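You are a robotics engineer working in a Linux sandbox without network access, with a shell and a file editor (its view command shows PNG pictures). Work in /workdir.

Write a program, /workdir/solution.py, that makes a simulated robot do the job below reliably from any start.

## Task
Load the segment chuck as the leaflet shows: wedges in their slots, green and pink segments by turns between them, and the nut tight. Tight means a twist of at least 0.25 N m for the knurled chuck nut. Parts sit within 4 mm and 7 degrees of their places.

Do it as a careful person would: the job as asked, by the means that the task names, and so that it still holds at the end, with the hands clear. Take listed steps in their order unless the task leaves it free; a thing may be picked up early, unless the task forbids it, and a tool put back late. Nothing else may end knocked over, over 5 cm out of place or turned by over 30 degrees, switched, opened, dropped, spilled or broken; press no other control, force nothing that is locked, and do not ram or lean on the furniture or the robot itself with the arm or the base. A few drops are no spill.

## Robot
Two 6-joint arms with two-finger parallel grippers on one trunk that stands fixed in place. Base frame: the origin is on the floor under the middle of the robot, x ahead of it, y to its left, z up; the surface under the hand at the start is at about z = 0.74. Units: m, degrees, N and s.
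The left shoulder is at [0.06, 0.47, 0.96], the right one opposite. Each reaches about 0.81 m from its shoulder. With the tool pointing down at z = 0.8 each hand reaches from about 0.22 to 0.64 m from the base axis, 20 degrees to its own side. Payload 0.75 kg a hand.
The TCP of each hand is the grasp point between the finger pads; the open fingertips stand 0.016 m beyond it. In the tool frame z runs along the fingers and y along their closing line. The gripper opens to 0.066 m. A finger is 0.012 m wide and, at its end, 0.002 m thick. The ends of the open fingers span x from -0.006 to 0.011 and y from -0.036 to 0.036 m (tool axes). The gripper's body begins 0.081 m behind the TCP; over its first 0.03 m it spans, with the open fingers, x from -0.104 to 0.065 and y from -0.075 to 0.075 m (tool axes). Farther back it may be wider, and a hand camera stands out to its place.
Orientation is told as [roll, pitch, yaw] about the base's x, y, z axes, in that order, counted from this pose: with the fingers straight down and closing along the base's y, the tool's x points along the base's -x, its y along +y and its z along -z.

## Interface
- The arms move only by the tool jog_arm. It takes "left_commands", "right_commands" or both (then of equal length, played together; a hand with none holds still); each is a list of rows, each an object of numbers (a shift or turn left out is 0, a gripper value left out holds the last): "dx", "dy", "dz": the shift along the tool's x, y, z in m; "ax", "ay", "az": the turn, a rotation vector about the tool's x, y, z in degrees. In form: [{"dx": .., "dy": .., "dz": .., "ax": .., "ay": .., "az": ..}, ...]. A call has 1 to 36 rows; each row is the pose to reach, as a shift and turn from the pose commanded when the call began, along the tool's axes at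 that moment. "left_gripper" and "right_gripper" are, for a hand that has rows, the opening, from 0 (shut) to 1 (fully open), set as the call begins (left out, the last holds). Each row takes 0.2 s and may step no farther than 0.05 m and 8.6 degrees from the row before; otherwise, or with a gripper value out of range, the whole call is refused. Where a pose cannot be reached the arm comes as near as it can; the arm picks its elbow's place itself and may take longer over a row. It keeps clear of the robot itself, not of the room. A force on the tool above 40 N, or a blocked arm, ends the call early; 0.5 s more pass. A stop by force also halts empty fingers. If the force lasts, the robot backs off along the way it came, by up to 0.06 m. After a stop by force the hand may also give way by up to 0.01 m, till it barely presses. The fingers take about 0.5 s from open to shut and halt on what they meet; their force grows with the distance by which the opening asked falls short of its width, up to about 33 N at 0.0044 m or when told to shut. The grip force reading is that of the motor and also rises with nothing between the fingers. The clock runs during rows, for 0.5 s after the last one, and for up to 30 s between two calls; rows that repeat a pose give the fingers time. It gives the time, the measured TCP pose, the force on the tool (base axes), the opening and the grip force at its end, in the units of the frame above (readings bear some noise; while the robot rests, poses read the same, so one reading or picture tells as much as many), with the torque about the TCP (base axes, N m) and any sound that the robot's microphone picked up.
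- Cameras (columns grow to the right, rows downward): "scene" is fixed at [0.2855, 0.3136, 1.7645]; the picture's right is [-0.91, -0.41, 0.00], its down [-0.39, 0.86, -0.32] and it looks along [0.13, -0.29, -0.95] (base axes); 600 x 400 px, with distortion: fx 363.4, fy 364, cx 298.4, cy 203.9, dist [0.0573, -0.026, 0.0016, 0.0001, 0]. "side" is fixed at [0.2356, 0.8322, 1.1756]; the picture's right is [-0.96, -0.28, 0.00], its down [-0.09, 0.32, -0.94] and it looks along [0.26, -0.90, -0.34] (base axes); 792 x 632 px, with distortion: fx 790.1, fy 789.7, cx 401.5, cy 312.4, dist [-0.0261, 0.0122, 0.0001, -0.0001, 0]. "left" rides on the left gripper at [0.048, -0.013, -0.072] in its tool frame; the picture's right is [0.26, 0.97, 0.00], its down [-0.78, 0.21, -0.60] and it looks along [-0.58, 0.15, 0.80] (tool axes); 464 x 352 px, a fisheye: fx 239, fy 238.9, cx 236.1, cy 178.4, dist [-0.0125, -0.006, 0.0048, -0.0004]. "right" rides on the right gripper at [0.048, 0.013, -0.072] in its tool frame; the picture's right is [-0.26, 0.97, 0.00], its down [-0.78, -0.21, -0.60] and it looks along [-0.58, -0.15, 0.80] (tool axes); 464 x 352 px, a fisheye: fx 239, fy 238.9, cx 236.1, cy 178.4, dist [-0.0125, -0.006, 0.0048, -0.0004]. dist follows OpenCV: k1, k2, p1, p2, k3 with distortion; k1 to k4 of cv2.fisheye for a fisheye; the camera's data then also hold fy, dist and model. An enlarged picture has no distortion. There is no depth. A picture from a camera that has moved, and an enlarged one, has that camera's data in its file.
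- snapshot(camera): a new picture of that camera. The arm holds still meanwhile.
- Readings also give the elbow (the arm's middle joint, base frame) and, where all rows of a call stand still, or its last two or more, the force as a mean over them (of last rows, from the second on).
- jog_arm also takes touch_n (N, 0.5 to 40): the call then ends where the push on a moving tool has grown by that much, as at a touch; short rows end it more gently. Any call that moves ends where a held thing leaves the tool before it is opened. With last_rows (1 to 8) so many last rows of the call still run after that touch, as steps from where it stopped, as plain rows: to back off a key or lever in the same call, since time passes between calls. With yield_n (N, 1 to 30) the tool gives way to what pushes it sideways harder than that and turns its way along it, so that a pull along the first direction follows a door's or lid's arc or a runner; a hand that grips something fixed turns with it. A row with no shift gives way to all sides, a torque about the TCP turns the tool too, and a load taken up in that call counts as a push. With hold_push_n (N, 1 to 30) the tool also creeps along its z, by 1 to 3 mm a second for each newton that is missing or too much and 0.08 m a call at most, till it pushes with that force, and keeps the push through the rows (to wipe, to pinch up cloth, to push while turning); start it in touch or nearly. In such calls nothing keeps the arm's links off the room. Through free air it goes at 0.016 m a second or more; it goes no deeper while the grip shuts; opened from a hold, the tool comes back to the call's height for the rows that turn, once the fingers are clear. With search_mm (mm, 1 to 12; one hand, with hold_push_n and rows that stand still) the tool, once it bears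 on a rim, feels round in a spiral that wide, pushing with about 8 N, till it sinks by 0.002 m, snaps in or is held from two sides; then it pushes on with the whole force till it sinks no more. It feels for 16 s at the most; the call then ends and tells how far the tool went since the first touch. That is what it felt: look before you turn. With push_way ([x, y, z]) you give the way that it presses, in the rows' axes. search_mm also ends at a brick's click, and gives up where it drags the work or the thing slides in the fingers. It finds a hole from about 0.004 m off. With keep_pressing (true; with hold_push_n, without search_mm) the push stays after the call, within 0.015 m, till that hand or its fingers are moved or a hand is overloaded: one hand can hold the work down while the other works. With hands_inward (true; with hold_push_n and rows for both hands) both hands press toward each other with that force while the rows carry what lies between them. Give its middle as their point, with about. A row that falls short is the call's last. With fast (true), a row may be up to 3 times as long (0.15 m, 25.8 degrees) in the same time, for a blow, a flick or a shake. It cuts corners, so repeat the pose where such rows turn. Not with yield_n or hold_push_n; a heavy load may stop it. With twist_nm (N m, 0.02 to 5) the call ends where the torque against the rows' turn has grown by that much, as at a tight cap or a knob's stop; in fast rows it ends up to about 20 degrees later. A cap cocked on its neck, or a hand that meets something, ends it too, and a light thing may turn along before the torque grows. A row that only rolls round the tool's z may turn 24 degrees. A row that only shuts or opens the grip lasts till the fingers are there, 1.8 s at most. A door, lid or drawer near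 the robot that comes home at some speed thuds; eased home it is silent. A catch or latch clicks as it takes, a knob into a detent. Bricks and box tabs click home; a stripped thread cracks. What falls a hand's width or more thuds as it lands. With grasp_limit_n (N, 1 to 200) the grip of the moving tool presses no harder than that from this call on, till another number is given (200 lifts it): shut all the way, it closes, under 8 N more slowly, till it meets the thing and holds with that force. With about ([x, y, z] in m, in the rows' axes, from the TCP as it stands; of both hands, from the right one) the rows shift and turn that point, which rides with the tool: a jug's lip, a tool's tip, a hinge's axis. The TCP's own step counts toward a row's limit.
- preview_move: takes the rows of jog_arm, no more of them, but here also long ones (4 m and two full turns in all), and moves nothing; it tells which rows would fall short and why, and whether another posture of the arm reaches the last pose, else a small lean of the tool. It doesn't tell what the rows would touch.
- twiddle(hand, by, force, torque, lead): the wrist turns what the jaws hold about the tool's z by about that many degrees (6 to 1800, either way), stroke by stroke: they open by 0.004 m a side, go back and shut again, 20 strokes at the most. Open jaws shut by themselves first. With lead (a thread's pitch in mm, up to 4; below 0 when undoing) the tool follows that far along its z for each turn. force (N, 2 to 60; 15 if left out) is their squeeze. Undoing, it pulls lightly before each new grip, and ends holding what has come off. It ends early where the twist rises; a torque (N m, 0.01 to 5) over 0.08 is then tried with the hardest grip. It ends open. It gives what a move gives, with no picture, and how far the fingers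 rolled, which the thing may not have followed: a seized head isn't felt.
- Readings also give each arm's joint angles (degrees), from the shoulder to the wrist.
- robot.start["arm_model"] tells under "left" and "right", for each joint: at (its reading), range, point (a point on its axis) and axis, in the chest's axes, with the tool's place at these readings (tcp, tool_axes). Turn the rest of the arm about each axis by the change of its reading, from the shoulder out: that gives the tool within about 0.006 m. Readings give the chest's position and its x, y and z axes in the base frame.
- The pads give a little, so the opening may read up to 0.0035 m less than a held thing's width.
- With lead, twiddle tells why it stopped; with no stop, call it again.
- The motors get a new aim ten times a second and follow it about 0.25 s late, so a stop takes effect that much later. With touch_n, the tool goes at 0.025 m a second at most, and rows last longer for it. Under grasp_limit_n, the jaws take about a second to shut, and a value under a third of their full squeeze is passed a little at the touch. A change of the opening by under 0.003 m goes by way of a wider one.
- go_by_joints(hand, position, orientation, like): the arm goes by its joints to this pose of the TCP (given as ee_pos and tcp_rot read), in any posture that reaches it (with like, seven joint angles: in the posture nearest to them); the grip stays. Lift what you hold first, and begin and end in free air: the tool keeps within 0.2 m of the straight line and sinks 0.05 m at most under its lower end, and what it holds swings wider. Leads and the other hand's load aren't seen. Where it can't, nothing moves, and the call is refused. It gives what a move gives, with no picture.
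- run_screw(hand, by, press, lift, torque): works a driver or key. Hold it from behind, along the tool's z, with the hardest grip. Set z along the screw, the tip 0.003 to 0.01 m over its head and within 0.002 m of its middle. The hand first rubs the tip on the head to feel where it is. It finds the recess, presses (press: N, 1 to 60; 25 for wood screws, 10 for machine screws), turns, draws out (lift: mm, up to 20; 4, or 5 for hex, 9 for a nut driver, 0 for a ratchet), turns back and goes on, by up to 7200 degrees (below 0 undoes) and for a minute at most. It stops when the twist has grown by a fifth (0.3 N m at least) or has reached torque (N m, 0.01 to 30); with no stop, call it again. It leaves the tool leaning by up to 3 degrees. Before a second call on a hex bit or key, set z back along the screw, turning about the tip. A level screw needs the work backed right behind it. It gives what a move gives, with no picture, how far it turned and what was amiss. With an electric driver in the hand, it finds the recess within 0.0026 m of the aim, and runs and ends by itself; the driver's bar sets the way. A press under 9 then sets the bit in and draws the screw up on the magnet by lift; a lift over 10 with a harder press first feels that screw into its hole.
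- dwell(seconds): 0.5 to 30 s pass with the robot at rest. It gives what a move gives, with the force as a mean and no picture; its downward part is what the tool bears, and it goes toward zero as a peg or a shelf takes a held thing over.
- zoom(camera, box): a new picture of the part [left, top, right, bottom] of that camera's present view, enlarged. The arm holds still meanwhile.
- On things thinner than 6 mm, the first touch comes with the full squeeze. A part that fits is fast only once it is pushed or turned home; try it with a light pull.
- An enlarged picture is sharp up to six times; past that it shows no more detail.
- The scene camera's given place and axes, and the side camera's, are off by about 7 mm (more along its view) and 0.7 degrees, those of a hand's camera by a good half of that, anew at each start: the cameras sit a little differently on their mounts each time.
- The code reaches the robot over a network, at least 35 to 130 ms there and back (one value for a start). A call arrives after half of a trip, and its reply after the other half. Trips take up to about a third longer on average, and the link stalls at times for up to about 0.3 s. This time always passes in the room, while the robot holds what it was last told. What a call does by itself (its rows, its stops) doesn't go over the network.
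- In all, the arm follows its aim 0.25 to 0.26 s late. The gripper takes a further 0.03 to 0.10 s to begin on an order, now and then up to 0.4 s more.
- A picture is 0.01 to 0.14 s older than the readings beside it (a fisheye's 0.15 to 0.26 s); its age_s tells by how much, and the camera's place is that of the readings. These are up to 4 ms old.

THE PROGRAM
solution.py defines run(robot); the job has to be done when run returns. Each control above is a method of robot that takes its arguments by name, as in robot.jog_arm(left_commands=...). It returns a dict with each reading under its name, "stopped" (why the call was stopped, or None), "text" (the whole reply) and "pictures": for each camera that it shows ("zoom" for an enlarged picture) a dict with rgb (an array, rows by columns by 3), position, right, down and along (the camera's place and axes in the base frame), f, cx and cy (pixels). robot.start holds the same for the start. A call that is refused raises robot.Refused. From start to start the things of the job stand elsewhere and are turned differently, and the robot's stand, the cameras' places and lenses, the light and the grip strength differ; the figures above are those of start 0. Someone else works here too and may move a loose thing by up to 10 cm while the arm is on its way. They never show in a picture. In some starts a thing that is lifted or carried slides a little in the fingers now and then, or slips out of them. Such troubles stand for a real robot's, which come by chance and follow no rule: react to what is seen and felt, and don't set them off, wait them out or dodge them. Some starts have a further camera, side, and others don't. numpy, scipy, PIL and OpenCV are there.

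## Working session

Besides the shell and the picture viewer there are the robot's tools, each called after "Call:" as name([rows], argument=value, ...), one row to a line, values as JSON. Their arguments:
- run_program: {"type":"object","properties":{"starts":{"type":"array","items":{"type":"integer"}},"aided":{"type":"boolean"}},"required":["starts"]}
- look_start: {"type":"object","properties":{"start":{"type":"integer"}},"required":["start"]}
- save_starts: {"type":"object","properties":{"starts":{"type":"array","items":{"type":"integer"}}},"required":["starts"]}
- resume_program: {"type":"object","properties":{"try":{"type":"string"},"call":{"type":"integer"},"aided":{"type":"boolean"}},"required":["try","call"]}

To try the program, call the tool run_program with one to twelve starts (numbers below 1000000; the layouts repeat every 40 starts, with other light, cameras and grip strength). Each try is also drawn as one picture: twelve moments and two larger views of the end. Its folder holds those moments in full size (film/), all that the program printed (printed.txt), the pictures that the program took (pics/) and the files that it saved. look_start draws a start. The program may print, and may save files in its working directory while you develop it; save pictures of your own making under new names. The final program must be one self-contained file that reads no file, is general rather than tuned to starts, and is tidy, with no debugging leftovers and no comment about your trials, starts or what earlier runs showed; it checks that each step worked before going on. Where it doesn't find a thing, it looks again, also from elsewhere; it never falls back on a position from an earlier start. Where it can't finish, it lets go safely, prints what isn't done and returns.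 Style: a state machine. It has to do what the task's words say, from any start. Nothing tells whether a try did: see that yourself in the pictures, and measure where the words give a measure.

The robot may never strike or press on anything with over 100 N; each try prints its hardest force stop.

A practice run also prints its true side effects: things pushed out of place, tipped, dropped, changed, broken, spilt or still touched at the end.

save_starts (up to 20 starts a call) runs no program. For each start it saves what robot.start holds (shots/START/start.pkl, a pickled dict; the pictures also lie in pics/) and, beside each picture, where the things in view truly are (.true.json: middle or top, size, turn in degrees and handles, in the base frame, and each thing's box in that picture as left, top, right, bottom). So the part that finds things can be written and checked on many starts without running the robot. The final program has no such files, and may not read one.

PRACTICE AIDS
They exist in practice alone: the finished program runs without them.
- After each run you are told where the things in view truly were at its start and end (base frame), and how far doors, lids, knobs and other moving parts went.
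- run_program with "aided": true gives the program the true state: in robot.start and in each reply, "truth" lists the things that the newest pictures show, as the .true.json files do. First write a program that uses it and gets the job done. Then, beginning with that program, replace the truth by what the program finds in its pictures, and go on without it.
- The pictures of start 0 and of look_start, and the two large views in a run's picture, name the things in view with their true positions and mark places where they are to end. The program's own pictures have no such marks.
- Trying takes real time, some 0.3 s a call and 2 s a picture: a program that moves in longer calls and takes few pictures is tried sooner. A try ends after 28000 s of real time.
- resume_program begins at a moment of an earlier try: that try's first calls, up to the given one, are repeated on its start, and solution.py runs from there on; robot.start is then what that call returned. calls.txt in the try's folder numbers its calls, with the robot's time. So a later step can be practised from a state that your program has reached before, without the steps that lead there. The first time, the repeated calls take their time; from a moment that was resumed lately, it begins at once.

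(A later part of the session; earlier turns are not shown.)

```bash
cd /workdir && cat src/e_arm.py src/f_bench.py src/g_look.py
```

```text
# ---------------------------------------------------------------- arms

class Trouble(Exception):
    """A step did not go as it should."""


OPEN = 0.066
PLAY = np.array([0.36, 0.74, 0.47, 0.14, 0.19, 0.28]) * DEG   # half the lead that friction takes up
SAG = np.array([0.0, -0.55, 0.3, 0.0, -0.4, 0.0]) * DEG        # the lead in the middle of that band
STEADY_ERRORS = np.r_[np.full(6, 2.2 * DEG), 8 * MM, 8 * MM, 2 * MM]
POSTURE_ERRORS = np.r_[np.full(3, 1.6 * MM), np.full(3, 0.5 * DEG)]
EASE_IN, EASE_OUT = (0.2, 0.5, 0.8), (0.06, 0.12, 0.25, 0.45, 0.7)
ROW_KEYS = ("dx", "dy", "dz", "ax", "ay", "az")


def eased(length):
    """Shares of a way, one a row, that would take so many rows at full speed."""
    for count in itertools.count(1):
        speeds = np.minimum(np.r_[EASE_IN, np.ones(count)][:count], np.r_[EASE_OUT, np.ones(count)][count - 1::-1])
        if speeds.sum() >= length:
            return np.cumsum(speeds) / speeds.sum()


class Arm:
    """One arm: it learns from its camera how far its readings are off, and leads each joint by its friction."""

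    def __init__(self, robot, side):
        self.robot, self.side = robot, side
        self.chain = Chain(robot.start["arm_model"][side], robot.start["chest position"])
        self.errors = np.zeros(15)       # joint offsets, shift of the base, step of the tool in this posture
        self.doubt = np.diag(np.r_[STEADY_ERRORS, POSTURE_ERRORS] ** 2)
        self.load = None                 # the held body, in the tool frame
        self.q = None
        self.read(robot.start)
        self.forget_command()
        view = View(robot.start["pictures"][side])
        self.mount = find_mount(view, inverse(self.chain.forward(self.q)) @ view.told, self.gap).camera

    def read(self, reply):
        R = Rotation.from_euler("xyz", reply[self.side + "_tcp_rot"], degrees=True).as_matrix() * (-1, 1, -1)
        q = self.chain.solve(pose(reply[self.side + "_ee_pos"], R))[0]
        if self.q is not None:
            keep = np.r_[np.ones(9), np.full(6, np.exp(-norm(q - self.q) / (50 * DEG)))]
            self.errors *= keep
            self.doubt *= np.outer(keep, keep)
            self.doubt[9:, 9:] += np.diag(POSTURE_ERRORS ** 2) * (1 - keep[-1] ** 2)
        self.q, self.gap = q, reply[self.side + "_finger_gap"]

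    def forget_command(self):
        self.way = np.zeros(6)
        self.command = self.q + SAG

    def true_pose(self, q):
        return shifted(nudged(self.chain.forward(q + self.errors[:6]), self.errors[9:]), self.errors[6:9])

    @property
    def tool(self):
        return self.true_pose(self.q)

    @property
    def camera(self):
        return self.tool @ self.mount

    def solve(self, tools):
        """Joint readings at which the tool truly has these poses, and the stretch that is left."""
        q, slack = self.chain.solve(shifted(tools, -self.errors[6:9]) @ inverse(nudged(pose(), self.errors[9:])))
        return q - self.errors[:6], slack

    def strain(self, tools):
        """How near these poses are to the end of the arm's reach: small is easy, infinite is beyond it."""
        q, slack = self.solve(tools)
        room = np.minimum(q - self.chain.limits[:, 0], self.chain.limits[:, 1] - q) / DEG
        room = np.min([room[..., 1] - 1, room[..., 5] - 5, q[..., 4] / DEG - 12, slack / MM - 3,
                       room[..., [0, 2, 3, 4]].min(-1) - 3], 0)
        return np.where(room > 0, 6 * np.exp(-abs(room) / 4), np.inf)

    # -- what the camera teaches

    def camera_slopes(self):
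        R, p = self.mount[:3, :3], self.mount[:3, 3]
        to_camera = np.block([[R.T, R.T @ np.cross(np.eye(3), p).T], [np.zeros((3, 3)), R.T]])
        return to_camera @ np.c_[self.chain.jacobian(self.q + self.errors[:6]),
                                 np.r_[self.tool[:3, :3].T, np.zeros((3, 3))], np.eye(6)]

    def camera_spread(self):
        slopes = self.camera_slopes()
        return np.linalg.cholesky(slopes @ self.doubt @ slopes.T)

    def learn(self, fit):
        slopes = self.camera_slopes()
        before = slopes @ self.doubt @ slopes.T
        gain = self.doubt @ slopes.T @ np.linalg.inv(before)
        self.doubt -= gain @ (before - fit.covariance) @ gain.T
        self.doubt[9:, 9:] += np.diag((0.4 * POSTURE_ERRORS) ** 2)
        for _ in range(2):
            self.errors += gain @ difference(self.camera, fit.camera)

    def picture(self):
        return View(self.robot.snapshot(camera=self.side)["pictures"][self.side],
                    finger_bodies(inverse(self.mount), self.gap))

    # -- moving

    def send(self, commands, **options):
        """Runs the motors through these joint angles."""
        while len(commands):
            start = self.chain.forward(self.command)
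            steps = [np.zeros(6)]
            while len(commands) and len(steps) <= 30 and norm(steps[-1][3:]) < 140 * DEG:
                jump = difference(start, self.chain.forward(commands[0])) - steps[-1]
                share = 1 / max(1, np.ceil(norm(jump[:3]) / 0.047), np.ceil(norm(jump[3:]) / (8.2 * DEG)))
                self.command = self.command + (commands[0] - self.command) * share
                steps.append(difference(start, self.chain.forward(self.command)))
                commands = commands[1:] if share == 1 else commands
            rows = [dict(zip(ROW_KEYS, map(float, np.r_[step[:3], step[3:] / DEG]))) for step in steps[1:]]
            reply = self.robot.jog_arm(**{self.side + "_commands": rows}, **options)
            self.read(reply)
            if reply["stopped"]:
                self.forget_command()
                raise Trouble(f"the {self.side} arm stopped: {reply['stopped']}")

    def follow(self, path, hold=0):
        """Moves the joints through these readings, each led by its friction in the way that it turns."""
        commands, command, last = [], self.command, self.q
        for q in path:
            turns = abs(q - last) > 0.02 * DEG
            self.way = np.where(turns, np.sign(q - last), self.way)
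            last = np.where(turns, q, last)
            command = np.where(turns, q + SAG + PLAY * self.way, command)
            commands.append(np.clip(command, *self.chain.limits.T))
        self.send(commands + commands[-1:] * hold)

    def hang_free(self):
        """Notes that nothing but friction and weight holds the joints back where they now are."""
        self.command = self.q + SAG + PLAY * self.way

    def relax(self):
        """Takes the push off the tool without moving it."""
        self.way = np.zeros(6)
        self.send(np.linspace(self.command, self.q + SAG, 3)[1:])

    def within_reach(self, T):
        """The pose, drawn toward the shoulder as far as it is too distant."""
        inward = unit((self.chain.shoulder - T[:3, 3]) * (1, 1, 0))
        for _ in range(4):
            T = shifted(T, inward * max(0, 3 * MM - self.solve(T)[1]))
        return T

    def line(self, start, goal, stride=0.03):
        """Joint readings along a straight line, easing in and out."""
        a, b = (self.solve(self.within_reach(T))[0] for T in (start, goal))
        samples = [self.true_pose(q) for q in np.linspace(a, b, 7)]
        turn = sum(norm(difference(A, B)[3:]) for A, B in zip(samples, samples[1:]))
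        way = goal[:3, 3] - start[:3, 3]
        poses = [pose(start[:3, 3] + way * share, self.true_pose(a + (b - a) * share)[:3, :3])
                 for share in eased(max(norm(way) / stride, turn / (5.5 * DEG)))]
        return [self.solve(self.within_reach(T))[0] for T in poses]

    def move(self, goal, stride=0.03, hold=0):
        self.follow(self.line(self.tool, goal, stride), hold)
        self.hang_free()

    def settle(self, goal, tolerance, point=(0, 0, 0)):
        """Corrects until the tool's point is this near its goal, and counts heights by half."""
        for _ in range(5):
            miss = (apply(goal, point) - apply(self.tool, point)) * (1, 1, 0.5)
            if norm(miss) < tolerance and norm(difference(self.tool, goal)[3:]) < tolerance / 0.06:
                break
            self.move(goal, 0.02, hold=1)

    def grip(self, gap):
        self.send([self.command] * 2, **{self.side + "_gripper": float(np.clip(gap / OPEN, 0, 1))})


# ---------------------------------------------------------------- the bench and the hand on it

ORDER = ["wedge"] * 6 + ["green"] * 3 + ["pink"] * 3 + ["plate", "collar", "nut"]
ROUND = ("plate", "collar", "nut")
WEDGE_TOP = FLOOR + HEIGHT["wedge"]
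HUB_TOP = WEDGE_TOP + HEIGHT["plate"]
COLLAR_TOP = HUB_TOP + HEIGHT["collar"]


def round_place(radius, angle):
    return pose(heading(angle) * radius + UP * FLOOR, rot(UP * angle))


# Each place's pose in the chuck's frame, and the height at which a part from above first meets something.
PLACES = {("slot", k): (round_place(0.0645, k * 60 * DEG), RIM_TOP) for k in range(6)}
PLACES.update({("pocket", k): (round_place(0.0778, (k + 0.5) * 60 * DEG), WEDGE_TOP) for k in range(6)})
PLACES.update({(kind, 0): (pose(UP * z), STUD_TOP) for kind, z in zip(ROUND, (WEDGE_TOP, HUB_TOP, COLLAR_TOP))})


def leaflet_body(middle, yaw):
    """The leaflet on its stand, from the middle of its front edge."""
    shape = Shape(1.0)
    low = np.array([(0, -0.215, 0), (0.25, -0.215, 0), (0.25, 0.215, 0), (0, 0.215, 0)])
    shape.add_solid(low, low + np.outer((1, 0, 0, 1), (0.14, 0, 0)) + UP * 0.265)
    return Body("leaflet", flat_pose(*middle[:2], yaw), shape)


class Bench:
    """What is known of the table and of the things on it."""

    def __init__(self):
        self.chuck = None
        self.leaflet = None
        self.edge = None      # x of the table's near edge
        self.loose = []
        self.seated = {}
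        self.lane = []        # the chuck along the way that it is to be slid

    def bodies(self, without=None):
        return [b for b in [self.chuck, *self.seated.values(), *self.loose] if b is not without]

    def obstacles(self, without=None):
        return self.bodies(without) + [self.leaflet]

    def place_pose(self, place):
        return self.chuck.T @ PLACES[place][0]

    def next_kind(self):
        missing = list(ORDER)
        for body in self.seated.values():
            missing.remove(body.kind)
        return missing[0] if missing else None

    def free_places(self, kind):
        if kind in ROUND:
            return [(kind, 0)]
        if kind == "wedge":
            return [("slot", k) for k in range(6) if ("slot", k) not in self.seated]
        taken = [(k, body.kind) for (name, k), body in self.seated.items() if name == "pocket"]
        return [("pocket", k) for k in range(6) if ("pocket", k) not in self.seated
                and all(((k - other) % 2 == 0) == (kind == colour) for other, colour in taken)]

    def room(self, points, without=None):
        """Each point's distance from the nearest thing or edge of the table."""
        gaps = [body.distance(points) for body in self.obstacles(without) + self.lane]
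        return np.min(gaps + [points[:, 0] - self.edge], 0)

    def replace(self, old, new):
        self.loose = [new if body is old else body for body in self.loose]
        self.seated = {place: new if body is old else body for place, body in self.seated.items()}


def box_points(x, y, z):
    """Points on the lower face and the sides of a box in the tool frame."""
    axes = [np.linspace(a, b, int((b - a) / 0.013) + 2) for a, b in (x, y, z)]
    points = np.array(list(itertools.product(*axes)))
    return points[np.isin(points[:, 0], x) | np.isin(points[:, 1], y) | (points[:, 2] == z[1])]


HAND_BODY = np.concatenate([box_points((-0.025, 0.025), (-0.079, 0.079), (-0.100, -0.075)),
                            box_points((-0.040, 0.024), (-0.033, 0.033), (-0.190, -0.110)),
                            box_points((-0.115, -0.045), (-0.028, 0.028), (-0.120, -0.098)),
                            box_points((0.040, 0.071), (-0.030, 0.030), (-0.090, -0.066))])


def finger_points(side):
    outlines = [finger_outline(side, rise * MM) for rise in (0, 3, 6, 10, 15, 21, 28, 36, 44, 52, 60)]
    middles = [(outline + np.roll(outline, 1, 0)) / 2 for outline in outlines]
    root = box_points((-0.030, 0.031), (0.004, 0.036), (-0.070, -0.044)) * (1, side, 1)
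    return np.concatenate(outlines + middles + [root])


FINGER_POINTS = {side: finger_points(side) for side in (-1, 1)}


def hand_points(gap):
    return np.concatenate([FINGER_POINTS[side] + (0, side * gap / 2, 0) for side in (-1, 1)] + [HAND_BODY])


def clearance(tools, points, obstacles, enough=0.04):
    """For each tool pose, how far these points of the tool stay from the obstacles, and from the table."""
    placed = np.einsum("nij,pj->npi", tools[:, :3, :3], points) + tools[:, None, :3, 3]
    gaps = np.full(placed.shape[:2], enough)
    for body in obstacles:
        near = norm(placed - body.middle) < body.shape.radius + enough
        near &= placed[..., 2] < apply(body.T, body.shape.corners)[:, 2].max() + enough
        if near.any():
            gaps[near] = np.minimum(gaps[near], body.distance(placed[near]))
    return gaps.min(1), placed[..., 2].min(1) - TABLE_Z


# ---------------------------------------------------------------- looking with a hand's camera

SEEN = 0.45        # the share of a body's edges that must be found for it to count as seen
LOOSE_SPREAD = spread((2.5 * MM, 2.5 * MM, 0.3 * MM), (0.3 * DEG, 0.3 * DEG, 5 * DEG))
SEATED_SPREAD = spread((0.5 * MM, 0.5 * MM, 0.2 * MM), (0.2 * DEG, 0.2 * DEG, 0.7 * DEG))


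def total(fit):
    return fit.support @ fit.counts


def measure_load(arm, bench, view):
    """Finds how the held part sits in the fingers, and gives the share of its edges that was found."""
    back = inverse(arm.mount)
    others = [body.at(inverse(arm.camera) @ body.T) for body in bench.bodies()]
    room = spread(1.5 * MM, 3 * DEG, apply(inverse(arm.load.T), PAD))

    def fit_from(T, reaches):
        return fit_edges(view, pose(), FIXED, [arm.load.at(T)], [room], others, reaches)

    best = fit_from(back @ arm.load.T, (9, 7, 5, 3.5, 2.5, 2.5))
    if best.support[0] < 0.62:
        for angle in np.array([0, -7, 7, -15, 15, -25, 25]) * DEG:
            T = back @ pose(PAD, rot(Y * angle)) @ pose(-PAD) @ arm.load.T
            shifts = grid((0.012, 0.002, 0.016), 0.002) @ back[:3, :3].T
            start = inverse(search_shift(view, pose(), [arm.load.at(T)], others, shifts, 2.0)[0]) @ T
            best = max(best, fit_from(start, (7, 5, 3.5, 2.5, 2.5)), key=lambda fit: fit.support[0])
    if best.support[0] > SEEN:
        arm.load = arm.load.at(arm.mount @ best.bodies[0].T)
    return best.support[0]


def look(arm, bench, focus=None):
    """Learns from one picture where the hand truly is; gives the focus as it is seen, or None."""
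    view = arm.picture()
    if arm.load:
        if measure_load(arm, bench, view) < SEEN:
            raise Trouble(f"the {arm.load.kind} is not seen in the fingers")
        view.riders.append(arm.load.at(inverse(arm.mount) @ arm.load.T))
    camera, room = arm.camera, arm.camera_spread()
    bodies = [body for body in bench.bodies() if body is focus or norm(body.middle - camera[:3, 3]) < 0.4
              and view.shows(view.project(apply(inverse(camera) @ body.T, body.shape.corners)), 0).any()]
    if not bodies:
        return None
    spreads = [FIXED if body is bench.chuck else LOOSE_SPREAD if body in bench.loose
               else SEATED_SPREAD * (3 if body is focus else 1) for body in bodies]
    distance = norm((focus or bodies[0]).middle - camera[:3, 3])
    width = 3 * norm(room[:2] + distance * np.array([room[4], -room[3]])).max() + 3 * MM
    shifts = grid((width, width, 0), width / 10) @ camera[:3, :3].T
    anchors = [camera] + [body.T for body in bodies]
    starts = search_shift(view, camera, bodies, [], shifts, 2.0, 1 if width < 0.016 else 3)
    fit = max((fit_edges(view, start, room, bodies, spreads, reaches=(9, 7, 5, 3.5, 2.5, 2.5), anchors=anchors)
               for start in [camera] + starts), key=total)
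    seen = (fit.support > SEEN) & (fit.counts >= 8)
    if fit.counts[seen].sum() < 0.4 * fit.counts.sum() or not seen.any():
        return None
    arm.learn(fit)
    for body, found, good, count in zip(bodies, fit.bodies, seen, fit.counts):
        if good and count >= 20 and body is not bench.chuck:
            body.T = found.T
    return focus if focus and seen[bodies.index(focus)] else None
```

```bash
cd /workdir && cat src/h_plan.py src/k_job.py
```

```text
# ---------------------------------------------------------------- planning

X, Y = np.eye(3)[:2]
PAD = np.array([0.003, 0.0, 0.013])     # the point of the tool that goes to a grip's contact point
SEGMENT_GRIPS = [(X, 0.026, [(0, 0, 66, 0), (0, 0, 56, 0.6), (0, 9, 66, 1), (0, -9, 66, 1), (0, 0, 42, 2)]),
                 (Y, 0.064, [(6, 0, 66, 9), (2, 0, 45, 9)])]
AROUND = [heading(np.array(angle * DEG)) for angle in range(0, 180, 15)]

# For each kind: closing axis, width along it, and contact points (mm) with what each costs.
GRIPS = {
    "wedge": [(Y, 0.022, [(3, 0, 18.5, 0), (3, 0, 22, 0.4), (-6, 0, 21, 1.5), (12, 0, 21, 1.5), (3, 0, 12, 0.3)]),
              (X, 0.051, [(0, 0, 14, 2), (0, 0, 20, 2.2)])],
    "green": SEGMENT_GRIPS,
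    "pink": SEGMENT_GRIPS,
    "plate": [(axis, 0.038, [(0, 0, 14, 0), (0, 0, 17, 0.3)]) for axis in AROUND],
    "collar": [(axis, 0.030, [(0, 0, 4.8, 0), (0, 0, 6.3, 0.5), (0, 0, 7.5, 1)]) for axis in AROUND],
    "nut": [(axis, 0.0424, [(0, 0, 10.5, 0)]) for axis in AROUND],
    "chuck": [(axis, 0.012, [(0, 0, 48, 0), (0, 0, 60, 1)]) for axis in AROUND],
}
SKEWS = [(yaw, tilt) for yaw in (-24, -12, 0, 12, 24) for tilt in (-20, -10, 0, 10, 20) if yaw or tilt]
MOST_LEAN = 56 * DEG
RELAY_COST = 9.0

Grasps = namedtuple("Grasps", "tools widths costs contacts")
Pick = namedtuple("Pick", "cost arm part tool width place")


@lru_cache(None)
def all_grasps(kind):
    """Tool poses in the part's frame."""
    found = []
    for axis, width, contacts in GRIPS[kind]:
        for (*contact, cost), angle, flip in itertools.product(contacts, np.arange(0, 360, 8) * DEG, (1, -1)):
            z = rot(axis * angle) @ -UP
            R = np.c_[np.cross(axis * flip, z), axis * flip, z]
            found.append((pose(np.array(contact) * MM - R @ PAD, R), width, cost, np.array(contact) * MM))
    return Grasps(*map(np.array, zip(*found)))


def subset(grasps, keep):
    return Grasps(*(column[keep] for column in grasps))


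def grasps_from_above(kind, T):
    """The grasps of a part at this pose that come from above and close about level."""
    grasps = all_grasps(kind)
    heights = T[2, :3] @ grasps.tools[:, :3, :3]
    return subset(grasps, (heights[:, 2] < -np.cos(MOST_LEAN)) & (abs(heights[:, 1]) < 0.6))


def skewed(grasps, T):
    """Grasps a little askew to the part's faces; they reach farther but only serve to fetch it nearer."""
    grasps = subset(grasps, (grasps.costs < 0.5) & (grasps.widths < 0.03))
    found = []
    for (tool, width, cost, contact), (yaw, tilt) in itertools.product(zip(*grasps), SKEWS):
        R = rot(T[2, :3] * yaw * DEG) @ rot(np.cross(T[2, :3], tool[:3, 1]) * tilt * DEG)
        found.append((pose(contact - R @ contact, R) @ tool, width + 0.012, 4 + (abs(yaw) + abs(tilt)) / 4, contact))
    return [Grasps(*map(np.array, zip(*found)))] if found else []


def effort(arm, tools):
    """The cost of these tool poses for the arm, obstacles aside."""
    lean = np.arccos(np.clip(-tools[..., 2, 2], -1, 1))
    return arm.strain(tools) + np.where(lean < MOST_LEAN + 8 * DEG, (lean / (28 * DEG)) ** 2, np.inf)


def opening(width):
    return np.minimum(width + 0.018, OPEN)


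def with_crowding(costs, tools, gaps, obstacles, own=None):
    """The costs, raised where the hand would come close to something."""
    costs = costs.copy()
    gaps = np.broadcast_to(gaps, costs.shape)
    for gap in np.unique(gaps):
        test = np.isfinite(costs) & (gaps == gap)
        if test.any():
            points = hand_points(gap)
            free, height = clearance(tools[test], points, obstacles, 0.02)
            fits = (free > 1.5 * MM) & (height > 1.2 * MM)
            if own is not None:
                fits &= clearance(tools[test], points, [own], 0.002)[0] > 0.5 * MM
            costs[test] += np.where(fits, 3 * np.exp(-abs(free) / (4 * MM)), np.inf)
    return costs


def taking_costs(bench, arm, part, grasps):
    tools = part.T @ grasps.tools
    return with_crowding(grasps.costs + effort(arm, tools), tools, opening(grasps.widths),
                         bench.obstacles(part), part)


def place_poses(bench, place):
    """The poses that a part may have at the place."""
    T = bench.place_pose(place)
    turns = np.arange(0, 360, 15) * DEG if place[0] in ROUND else [0]
    return np.array([T @ pose(R=rot(UP * turn)) for turn in turns])


def seating_costs(bench, arm, place, holds, widths):
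    """For each hold (tool pose in the part's frame), the least cost of seating, and the part's pose for it."""
    poses = place_poses(bench, place)
    tools = poses[:, None] @ holds
    rise = PLACES[place][1] - PLACES[place][0][2, 3] + 0.008
    costs = effort(arm, tools) + arm.strain(shifted(tools, UP * rise)) / 2
    if place[0] == "nut":
        costs += abs(tools[..., 2, 2] + 1) * 20
    best = costs.argmin(0), np.arange(len(holds))
    obstacles = [] if place[0] in ROUND else bench.obstacles()
    return with_crowding(costs[best], tools[best], widths + 0.008, obstacles), poses[best[0]]


def staging_poses(bench, kind, without=None):
    """Upright poses on free stretches of the table, and a cost for being cramped."""
    spots = grid((0.21, 0.42, 0), 0.03) + (0.45, 0, TABLE_Z + 0.01)
    room = bench.room(spots, without) - norm(SHAPES[kind].corners[:, :2]).max()
    yaws = [0] if kind in ROUND else np.arange(0, 360, 20) * DEG
    found = [(flat_pose(x, y, yaw), 3 * np.exp(-free / 0.025))
             for (x, y, _), free in zip(spots, room) if free > 0.022 for yaw in yaws]
    return map(np.array, zip(*found))


def staging_values(bench, arms, kind, without=None):
    """Staging poses, and for each what it would cost to bring a part from there into the chuck."""
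    poses, cramp = staging_poses(bench, kind, without)
    if bench.lane:
        far = np.min([norm(poses[:, :2, 3] - arm.chain.shoulder[:2]) for arm in arms], 0)
        return poses, cramp + (np.maximum(abs(far - 0.4) - 0.06, 0) / 0.05) ** 2
    grasps = grasps_from_above(kind, pose())
    values = 40 + 100 * norm(poses[:, :2, 3] - bench.chuck.T[:2, 3])
    for arm in arms:
        onward = grasps.costs + np.min([seating_costs(bench, arm, place, grasps.tools, grasps.widths)[0]
                                        for place in bench.free_places(kind)], 0)
        best = [i for i in np.argsort(onward)[:60] if np.isfinite(onward[i])]
        if best:
            values = np.minimum(values, (effort(arm, poses[:, None] @ grasps.tools[best]) + onward[best]).min(1))
    return poses, values + cramp


def best_staging(bench, arm, poses, values, hold, width, without=None):
    """The cost of the best staging pose for a part in this hold, and that pose."""
    costs = values + effort(arm, poses @ hold)
    near = np.argsort(costs)[:25]
    costs = with_crowding(costs[near], poses[near] @ hold, width + 0.012, bench.obstacles(without))
    return costs.min(), poses[near[costs.argmin()]]


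def direct_picks(bench, arms, parts, places):
    """The cheapest pick for each pair of a part and a place."""
    picks = {}
    upright = grasps_from_above(parts[0].kind, pose())
    for arm in arms:
        seating = [seating_costs(bench, arm, place, upright.tools, upright.widths)[0] for place in places]
        useful = np.isfinite(seating).any(0)
        if not useful.any():
            continue
        grasps = subset(upright, useful)
        for i, part in enumerate(parts):
            level = abs(grasps.tools[:, :3, 1] @ part.T[2, :3]) < 0.3
            taking = np.where(level, taking_costs(bench, arm, part, grasps), np.inf)
            for j, place in enumerate(places):
                costs = taking + seating[j][useful]
                best = costs.argmin()
                if costs[best] < (picks[i, j].cost if (i, j) in picks else np.inf):
                    picks[i, j] = Pick(costs[best], arm, part, grasps.tools[best], grasps.widths[best], place)
    return picks


def relay_pick(bench, arms, part):
    """The cheapest pick that brings the part to a better spot on the table."""
    poses, values = staging_values(bench, arms, part.kind, part)
    square = grasps_from_above(part.kind, part.T)
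    found = []
    for grasps in [square] + skewed(square, part.T):
        grasps = subset(grasps, grasps.tools[:, 2, 2] < -np.cos(MOST_LEAN + 8 * DEG))
        for arm in arms:
            taking = taking_costs(bench, arm, part, grasps)
            for i in np.argsort(taking)[:24]:
                if np.isfinite(taking[i]):
                    onward = best_staging(bench, arm, poses, values, grasps.tools[i], grasps.widths[i], part)[0]
                    found.append(Pick(taking[i] + onward + RELAY_COST, arm, part, grasps.tools[i],
                                      grasps.widths[i], None))
        if any(pick.cost < 30 for pick in found):
            break
    return min(found, key=lambda pick: pick.cost, default=None)


def plan_pick(bench, arms, kind):
    """The next pick: parts are matched to places so that few need to be set down on the way."""
    parts = [part for part in bench.loose if part.kind == kind]
    places = bench.free_places(kind)
    picks = direct_picks(bench, arms, parts, places)
    costs = np.full((len(parts), len(places)), 2 * RELAY_COST)
    for pair, pick in picks.items():
        costs[pair] = min(pick.cost, costs[pair])
    choices = [slice(0, 6, 2), slice(1, 6, 2)] if kind == "green" and len(places) == 6 else [slice(None)]
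    matches = [list(zip(rows, np.arange(len(places))[choice][columns]))
               for choice in choices for rows, columns in [linear_sum_assignment(costs[:, choice])]]
    pair = min(min(matches, key=lambda match: sum(costs[p] for p in match)), key=lambda p: costs[p])
    options = [picks.get(pair)]
    if costs[pair] >= 1.5 * RELAY_COST:
        options += list(picks.values()) + [relay_pick(bench, arms, part) for part in parts]
    return min((pick for pick in options if pick and np.isfinite(pick.cost)), key=lambda p: p.cost, default=None)


def plan_drag(bench, arms):
    """Where to slide the empty chuck so that both arms reach into it, and the parts that are in the way."""
    here = bench.chuck.T[:3, 3]
    spots = here + grid((0.32, 0.24, 0), 0.01)
    spots = spots[spots[:, 0] > bench.edge + CHUCK_RADIUS]
    far = np.array([norm((spots - arm.chain.shoulder)[:, :2]) for arm in arms])
    costs = (np.maximum(far - 0.53, 0) ** 2).sum(0) / 0.05 ** 2 + 3 * norm(spots - here)
    lanes = here + (spots - here) * np.linspace(0.08, 1, 12)[:, None, None]
    gaps = np.array([norm(lanes[..., None, :2] - apply(part.T, part.shape.corners)[::2, :2]).min(-1)
                     for part in bench.loose]) - CHUCK_RADIUS
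    blocked = gaps.min(1) < 0.014
    costs += np.where(blocked, 2.5, 3 * np.exp(-abs(gaps[:, -1]) / 0.012)).sum(0)
    costs += np.where(bench.leaflet.distance(spots + UP * 0.005) > CHUCK_RADIUS + 0.02, 0, np.inf)
    best = costs.argmin()
    if norm(spots[best] - here) < 0.025:
        return None, []
    return spots[best], [part for part, in_way in zip(bench.loose, blocked[:, best]) if in_way]


def drag_pick(bench, arms, spot):
    """The grasp of the stud that serves both where the chuck stands and where it is to go."""
    chuck = bench.chuck
    grasps = grasps_from_above("chuck", chuck.T)
    way = spot - chuck.T[:3, 3]
    across = 1 - abs(grasps.tools[:, :3, 1] @ (unit(way) @ chuck.T[:3, :3]))
    picks = []
    for arm in arms:
        costs = taking_costs(bench, arm, chuck, grasps) + 3 * across
        for share in (0.5, 1):
            tools = shifted(chuck.T, way * share) @ grasps.tools
            costs = with_crowding(costs + arm.strain(tools), tools, opening(0.012), bench.obstacles(chuck))
        picks.append(Pick(costs.min(), arm, chuck, grasps.tools[costs.argmin()], 0.012, None))
    return min(picks, key=lambda pick: pick.cost)


def route(arm, bench, goal, without=None):
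    """Joint readings that lead up, across and to a pose at or over the goal, as low as is clear."""
    start = arm.tool
    obstacles = bench.obstacles(without) if bench.chuck else []
    points = hand_points(arm.gap)
    if arm.load:
        points = np.r_[points, apply(arm.load.T, arm.load.shape.edges[::3, :3])]
    found = []
    for height in max(start[2, 3], goal[2, 3]) + np.arange(0, 0.2, 0.02):
        above, over = (shifted(T, UP * (height - T[2, 3])) for T in (start, goal))
        across = arm.line(above, over)
        free, low = clearance(np.array([arm.true_pose(q) for q in across]), points, obstacles, 0.02)
        found.append((min(free.min(), low.min()), above, across))
        if found[-1][0] > 0.014:
            break
    _, above, across = max(found, key=lambda option: option[0])
    return (arm.line(start, above) if above[2, 3] > start[2, 3] + MM else []) + across


# ---------------------------------------------------------------- the job

def facing(arm, point):
    """The tool's axes with the fingers down and the camera looking toward a point."""
    way = point - arm.chain.shoulder
    return rot(UP * np.arctan2(way[1], way[0])) * (-1, 1, -1)


def lower(arm, goal, steered, tip):
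    """Steps down until the tool is held up; steers while higher than steered. Gives the height left."""
    aim = (arm.tool - goal)[2, 3]
    while True:
        height = (arm.tool - goal)[2, 3]
        if aim < height - 0.006 or height < -0.008:
            return height
        if height < steered:
            goal = shifted(arm.tool, -UP * height)
        step = 0.004 if height > steered or height < 0.008 else height - 0.004
        start, aim = aim, aim - step
        arm.follow(arm.line(shifted(goal, UP * min(start, height)), shifted(goal, UP * aim), 0.006))
        if (arm.tool - goal)[2, 3] < aim + 0.0015:
            arm.hang_free()


class Job:
    """The state machine: each state does one step, checks it and gives the next state."""

    def __init__(self, robot):
        self.robot = robot
        self.arms = [Arm(robot, side) for side in ("left", "right")]
        self.bench = Bench()
        self.pick = None
        self.spot = None
        self.drags = 0
        self.troubles = 0
        self.calibrated = False

    def run(self):
        state = self.survey
        while state:
            try:
                state = state()
            except (Trouble, self.robot.Refused) as trouble:
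                print(trouble)
                self.troubles += 1
                state = self.recover if self.troubles < 12 else None

    def park(self, arm):
        spot = arm.chain.shoulder + (0.17, np.sign(arm.chain.shoulder[1]) * 0.17, 0.06)
        if norm(arm.tool[:3, 3] - spot) > 0.04:
            arm.follow(route(arm, self.bench, pose(spot, facing(arm, spot))))
            arm.hang_free()

    def travel(self, arm, goal, without=None):
        for other in self.arms:
            if other is not arm:
                self.park(other)
        arm.follow(route(arm, self.bench, goal, without), hold=1)
        arm.hang_free()

    def survey(self):
        for arm in self.arms:
            self.park(arm)
        survey(self.robot, self.bench)
        return self.plan if self.calibrated else self.calibrate

    def calibrate(self):
        chuck = self.bench.chuck
        for arm in self.arms:
            R = facing(arm, chuck.middle)
            for turn, height in ((0, 0.19), (35 * DEG, 0.16), (-35 * DEG, 0.16)):
                turned = rot(UP * turn) @ R
                self.travel(arm, arm.within_reach(pose(chuck.T[:3, 3] + turned[:, 0] * 0.1 + UP * height, turned)))
                if not look(arm, self.bench, chuck):
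                    raise Trouble("the chuck is not where it was seen")
        self.calibrated = True
        return self.plan

    def plan(self):
        bench = self.bench
        kind = bench.next_kind()
        bench.lane = []
        if kind is None:
            return self.tighten
        if not bench.seated and self.drags < 3:
            self.spot, in_way = plan_drag(bench, self.arms)
            if self.spot is not None:
                way = self.spot - bench.chuck.T[:3, 3]
                bench.lane = [bench.chuck.at(shifted(bench.chuck.T, way * k / 4)) for k in range(1, 5)]
                self.pick = relay_pick(bench, self.arms, in_way[0]) if in_way else drag_pick(bench, self.arms, self.spot)
                if self.pick and np.isfinite(self.pick.cost):
                    return self.take
                bench.lane = []
        self.pick = plan_pick(bench, self.arms, kind)
        if not self.pick:
            raise Trouble(f"no {kind} can be reached")
        return self.take

    def take(self):
        bench, (_, arm, part, hold, width, _) = self.bench, self.pick
        top = apply(part.T, part.shape.corners)[:, 2].max()
        tips = apply(part.T @ hold, hand_points(width))[:, 2].min()
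        over = UP * (top - tips + 0.008)
        self.travel(arm, shifted(part.T @ hold, over + UP * 0.03))
        arm.grip(opening(width))
        for _ in range(4):
            if not look(arm, bench, part):
                raise Trouble(f"the {part.kind} is not where it was seen")
            goal = part.T @ hold
            miss = difference(arm.tool, arm.within_reach(shifted(goal, over)))
            arm.move(shifted(goal, over), hold=1)
            if norm(miss[:3]) < 0.006 and norm(miss[3:]) < 3 * DEG:
                break
        arm.settle(arm.within_reach(shifted(goal, over)), 1.0 * MM if width < 0.06 else 0.4 * MM, PAD)
        arm.move(shifted(goal, UP * 0.003), 0.015)
        arm.settle(goal, 0.7 * MM, PAD)
        if norm((arm.tool - goal)[:3, 3]) > 0.004:
            raise Trouble(f"the fingers did not get round the {part.kind}")
        arm.grip(0)
        if not width - 0.017 < arm.gap < width + 0.008:
            raise Trouble(f"the fingers did not close on the {part.kind}")
        if part is bench.chuck:
            return self.drag
        bench.loose.remove(part)
        arm.load = part.at(inverse(arm.tool) @ part.T)
        arm.move(shifted(arm.tool, UP * 0.025), 0.015, hold=1)
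        look(arm, bench)
        return self.seat if self.pick.place else self.set_down

    def drag(self):
        arm, bench = self.pick.arm, self.bench
        self.drags += 1
        start = aim = arm.tool
        way = self.spot - bench.chuck.T[:3, 3]
        stages = int(norm(way) / 0.05) + 2
        lag = np.zeros(3)
        for stage in range(1, stages + 2):
            goal = shifted(start, way * min(1, stage / stages))
            last, aim = aim, shifted(goal, lag)
            arm.follow(arm.line(last, aim, 0.012))
            lag = (aim - arm.tool)[:3, 3] * (1, 1, 0)
            if norm(lag) > 0.06:
                break
        bench.chuck.T = shifted(bench.chuck.T, (arm.tool - start)[:3, 3] * (1, 1, 0))
        self.let_go(arm, 0.03, 0.07)
        return self.survey

    def let_go(self, arm, gap, rise):
        arm.relax()
        arm.grip(gap)
        arm.load = None
        arm.forget_command()
        arm.move(shifted(arm.tool, UP * 0.006), 0.006)
        arm.move(shifted(arm.tool, UP * rise), hold=1)

    def seat(self):
        bench, arm, place = self.bench, self.pick.arm, self.pick.place
        cost, goal = seating_costs(bench, arm, place, inverse(arm.load.T)[None], np.array([self.pick.width]))
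        if not np.isfinite(cost[0]):
            return self.set_down
        goal = goal[0]
        depth = PLACES[place][1] - PLACES[place][0][2, 3]
        over = shifted(goal, UP * (depth + 0.006))
        self.travel(arm, shifted(over, UP * 0.02) @ inverse(arm.load.T))
        for attempt in range(4):
            for _ in range(5):
                if not look(arm, bench, bench.chuck):
                    raise Trouble("the chuck is not where it was seen")
                miss = difference(arm.tool @ arm.load.T, over)
                foot = arm.load.T[:3, 3]
                arm.settle(arm.within_reach(over @ inverse(arm.load.T)), 0.35 * MM, foot)
                if norm(miss[:3]) < 0.002 and norm(miss[3:]) < 1.5 * DEG:
                    break
            steered = depth - (0.013 if place[0] == "slot" else 0.004)
            left = lower(arm, goal @ inverse(arm.load.T), steered, foot)
            print(place, "left", round(left / MM, 1))
            if place[0] == "nut" or left < 0.003:
                break
            arm.relax()
            arm.move(over @ inverse(arm.load.T), 0.01, hold=1)
        else:
            return self.set_down
        part = arm.load.at(goal)
        bench.seated[place] = part
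        if place[0] == "nut":
            return self.tighten
        self.let_go(arm, arm.gap + 0.011, 0.03)
        if not look(arm, bench, part):
            raise Trouble(f"the {part.kind} is not seen in its place")
        return self.plan

    def set_down(self):
        bench, arm = self.bench, self.pick.arm
        poses, values = staging_values(bench, self.arms, arm.load.kind)
        values = values + 3 * norm(poses[:, :3, 3] - arm.tool[:3, 3])
        cost, goal = best_staging(bench, arm, poses, values, inverse(arm.load.T), arm.gap)
        self.travel(arm, shifted(goal, UP * 0.025) @ inverse(arm.load.T))
        look(arm, bench)
        arm.move(shifted(goal, UP * 0.012) @ inverse(arm.load.T), hold=1)
        look(arm, bench)
        arm.settle(shifted(goal, UP * 0.008) @ inverse(arm.load.T), MM)
        lower(arm, goal @ inverse(arm.load.T), 0.0, None)
        part = arm.load.at(goal)
        bench.loose.append(part)
        self.let_go(arm, arm.gap + 0.016, 0.035)
        if not look(arm, bench, part):
            raise Trouble(f"the {part.kind} is not seen where it was set down")
        return self.plan

    def tighten(self):
        arm = self.pick.arm
        arm.relax()
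        for _ in range(3):
            reply = self.robot.twiddle(hand=arm.side, by=1800, force=15, torque=0.5, lead=1.75)
            arm.read(reply)
            print(reply["text"][:600])
        arm.load = None
        arm.forget_command()
        arm.move(shifted(arm.tool, UP * 0.05))
        look(arm, self.bench)
        self.park(arm)
        return None

    def recover(self):
        for arm in self.arms:
            if arm.load:
                return None
            if arm.gap < 0.02:
                arm.grip(0.03)
        return self.survey


def run(robot):
    Job(robot).run()
```

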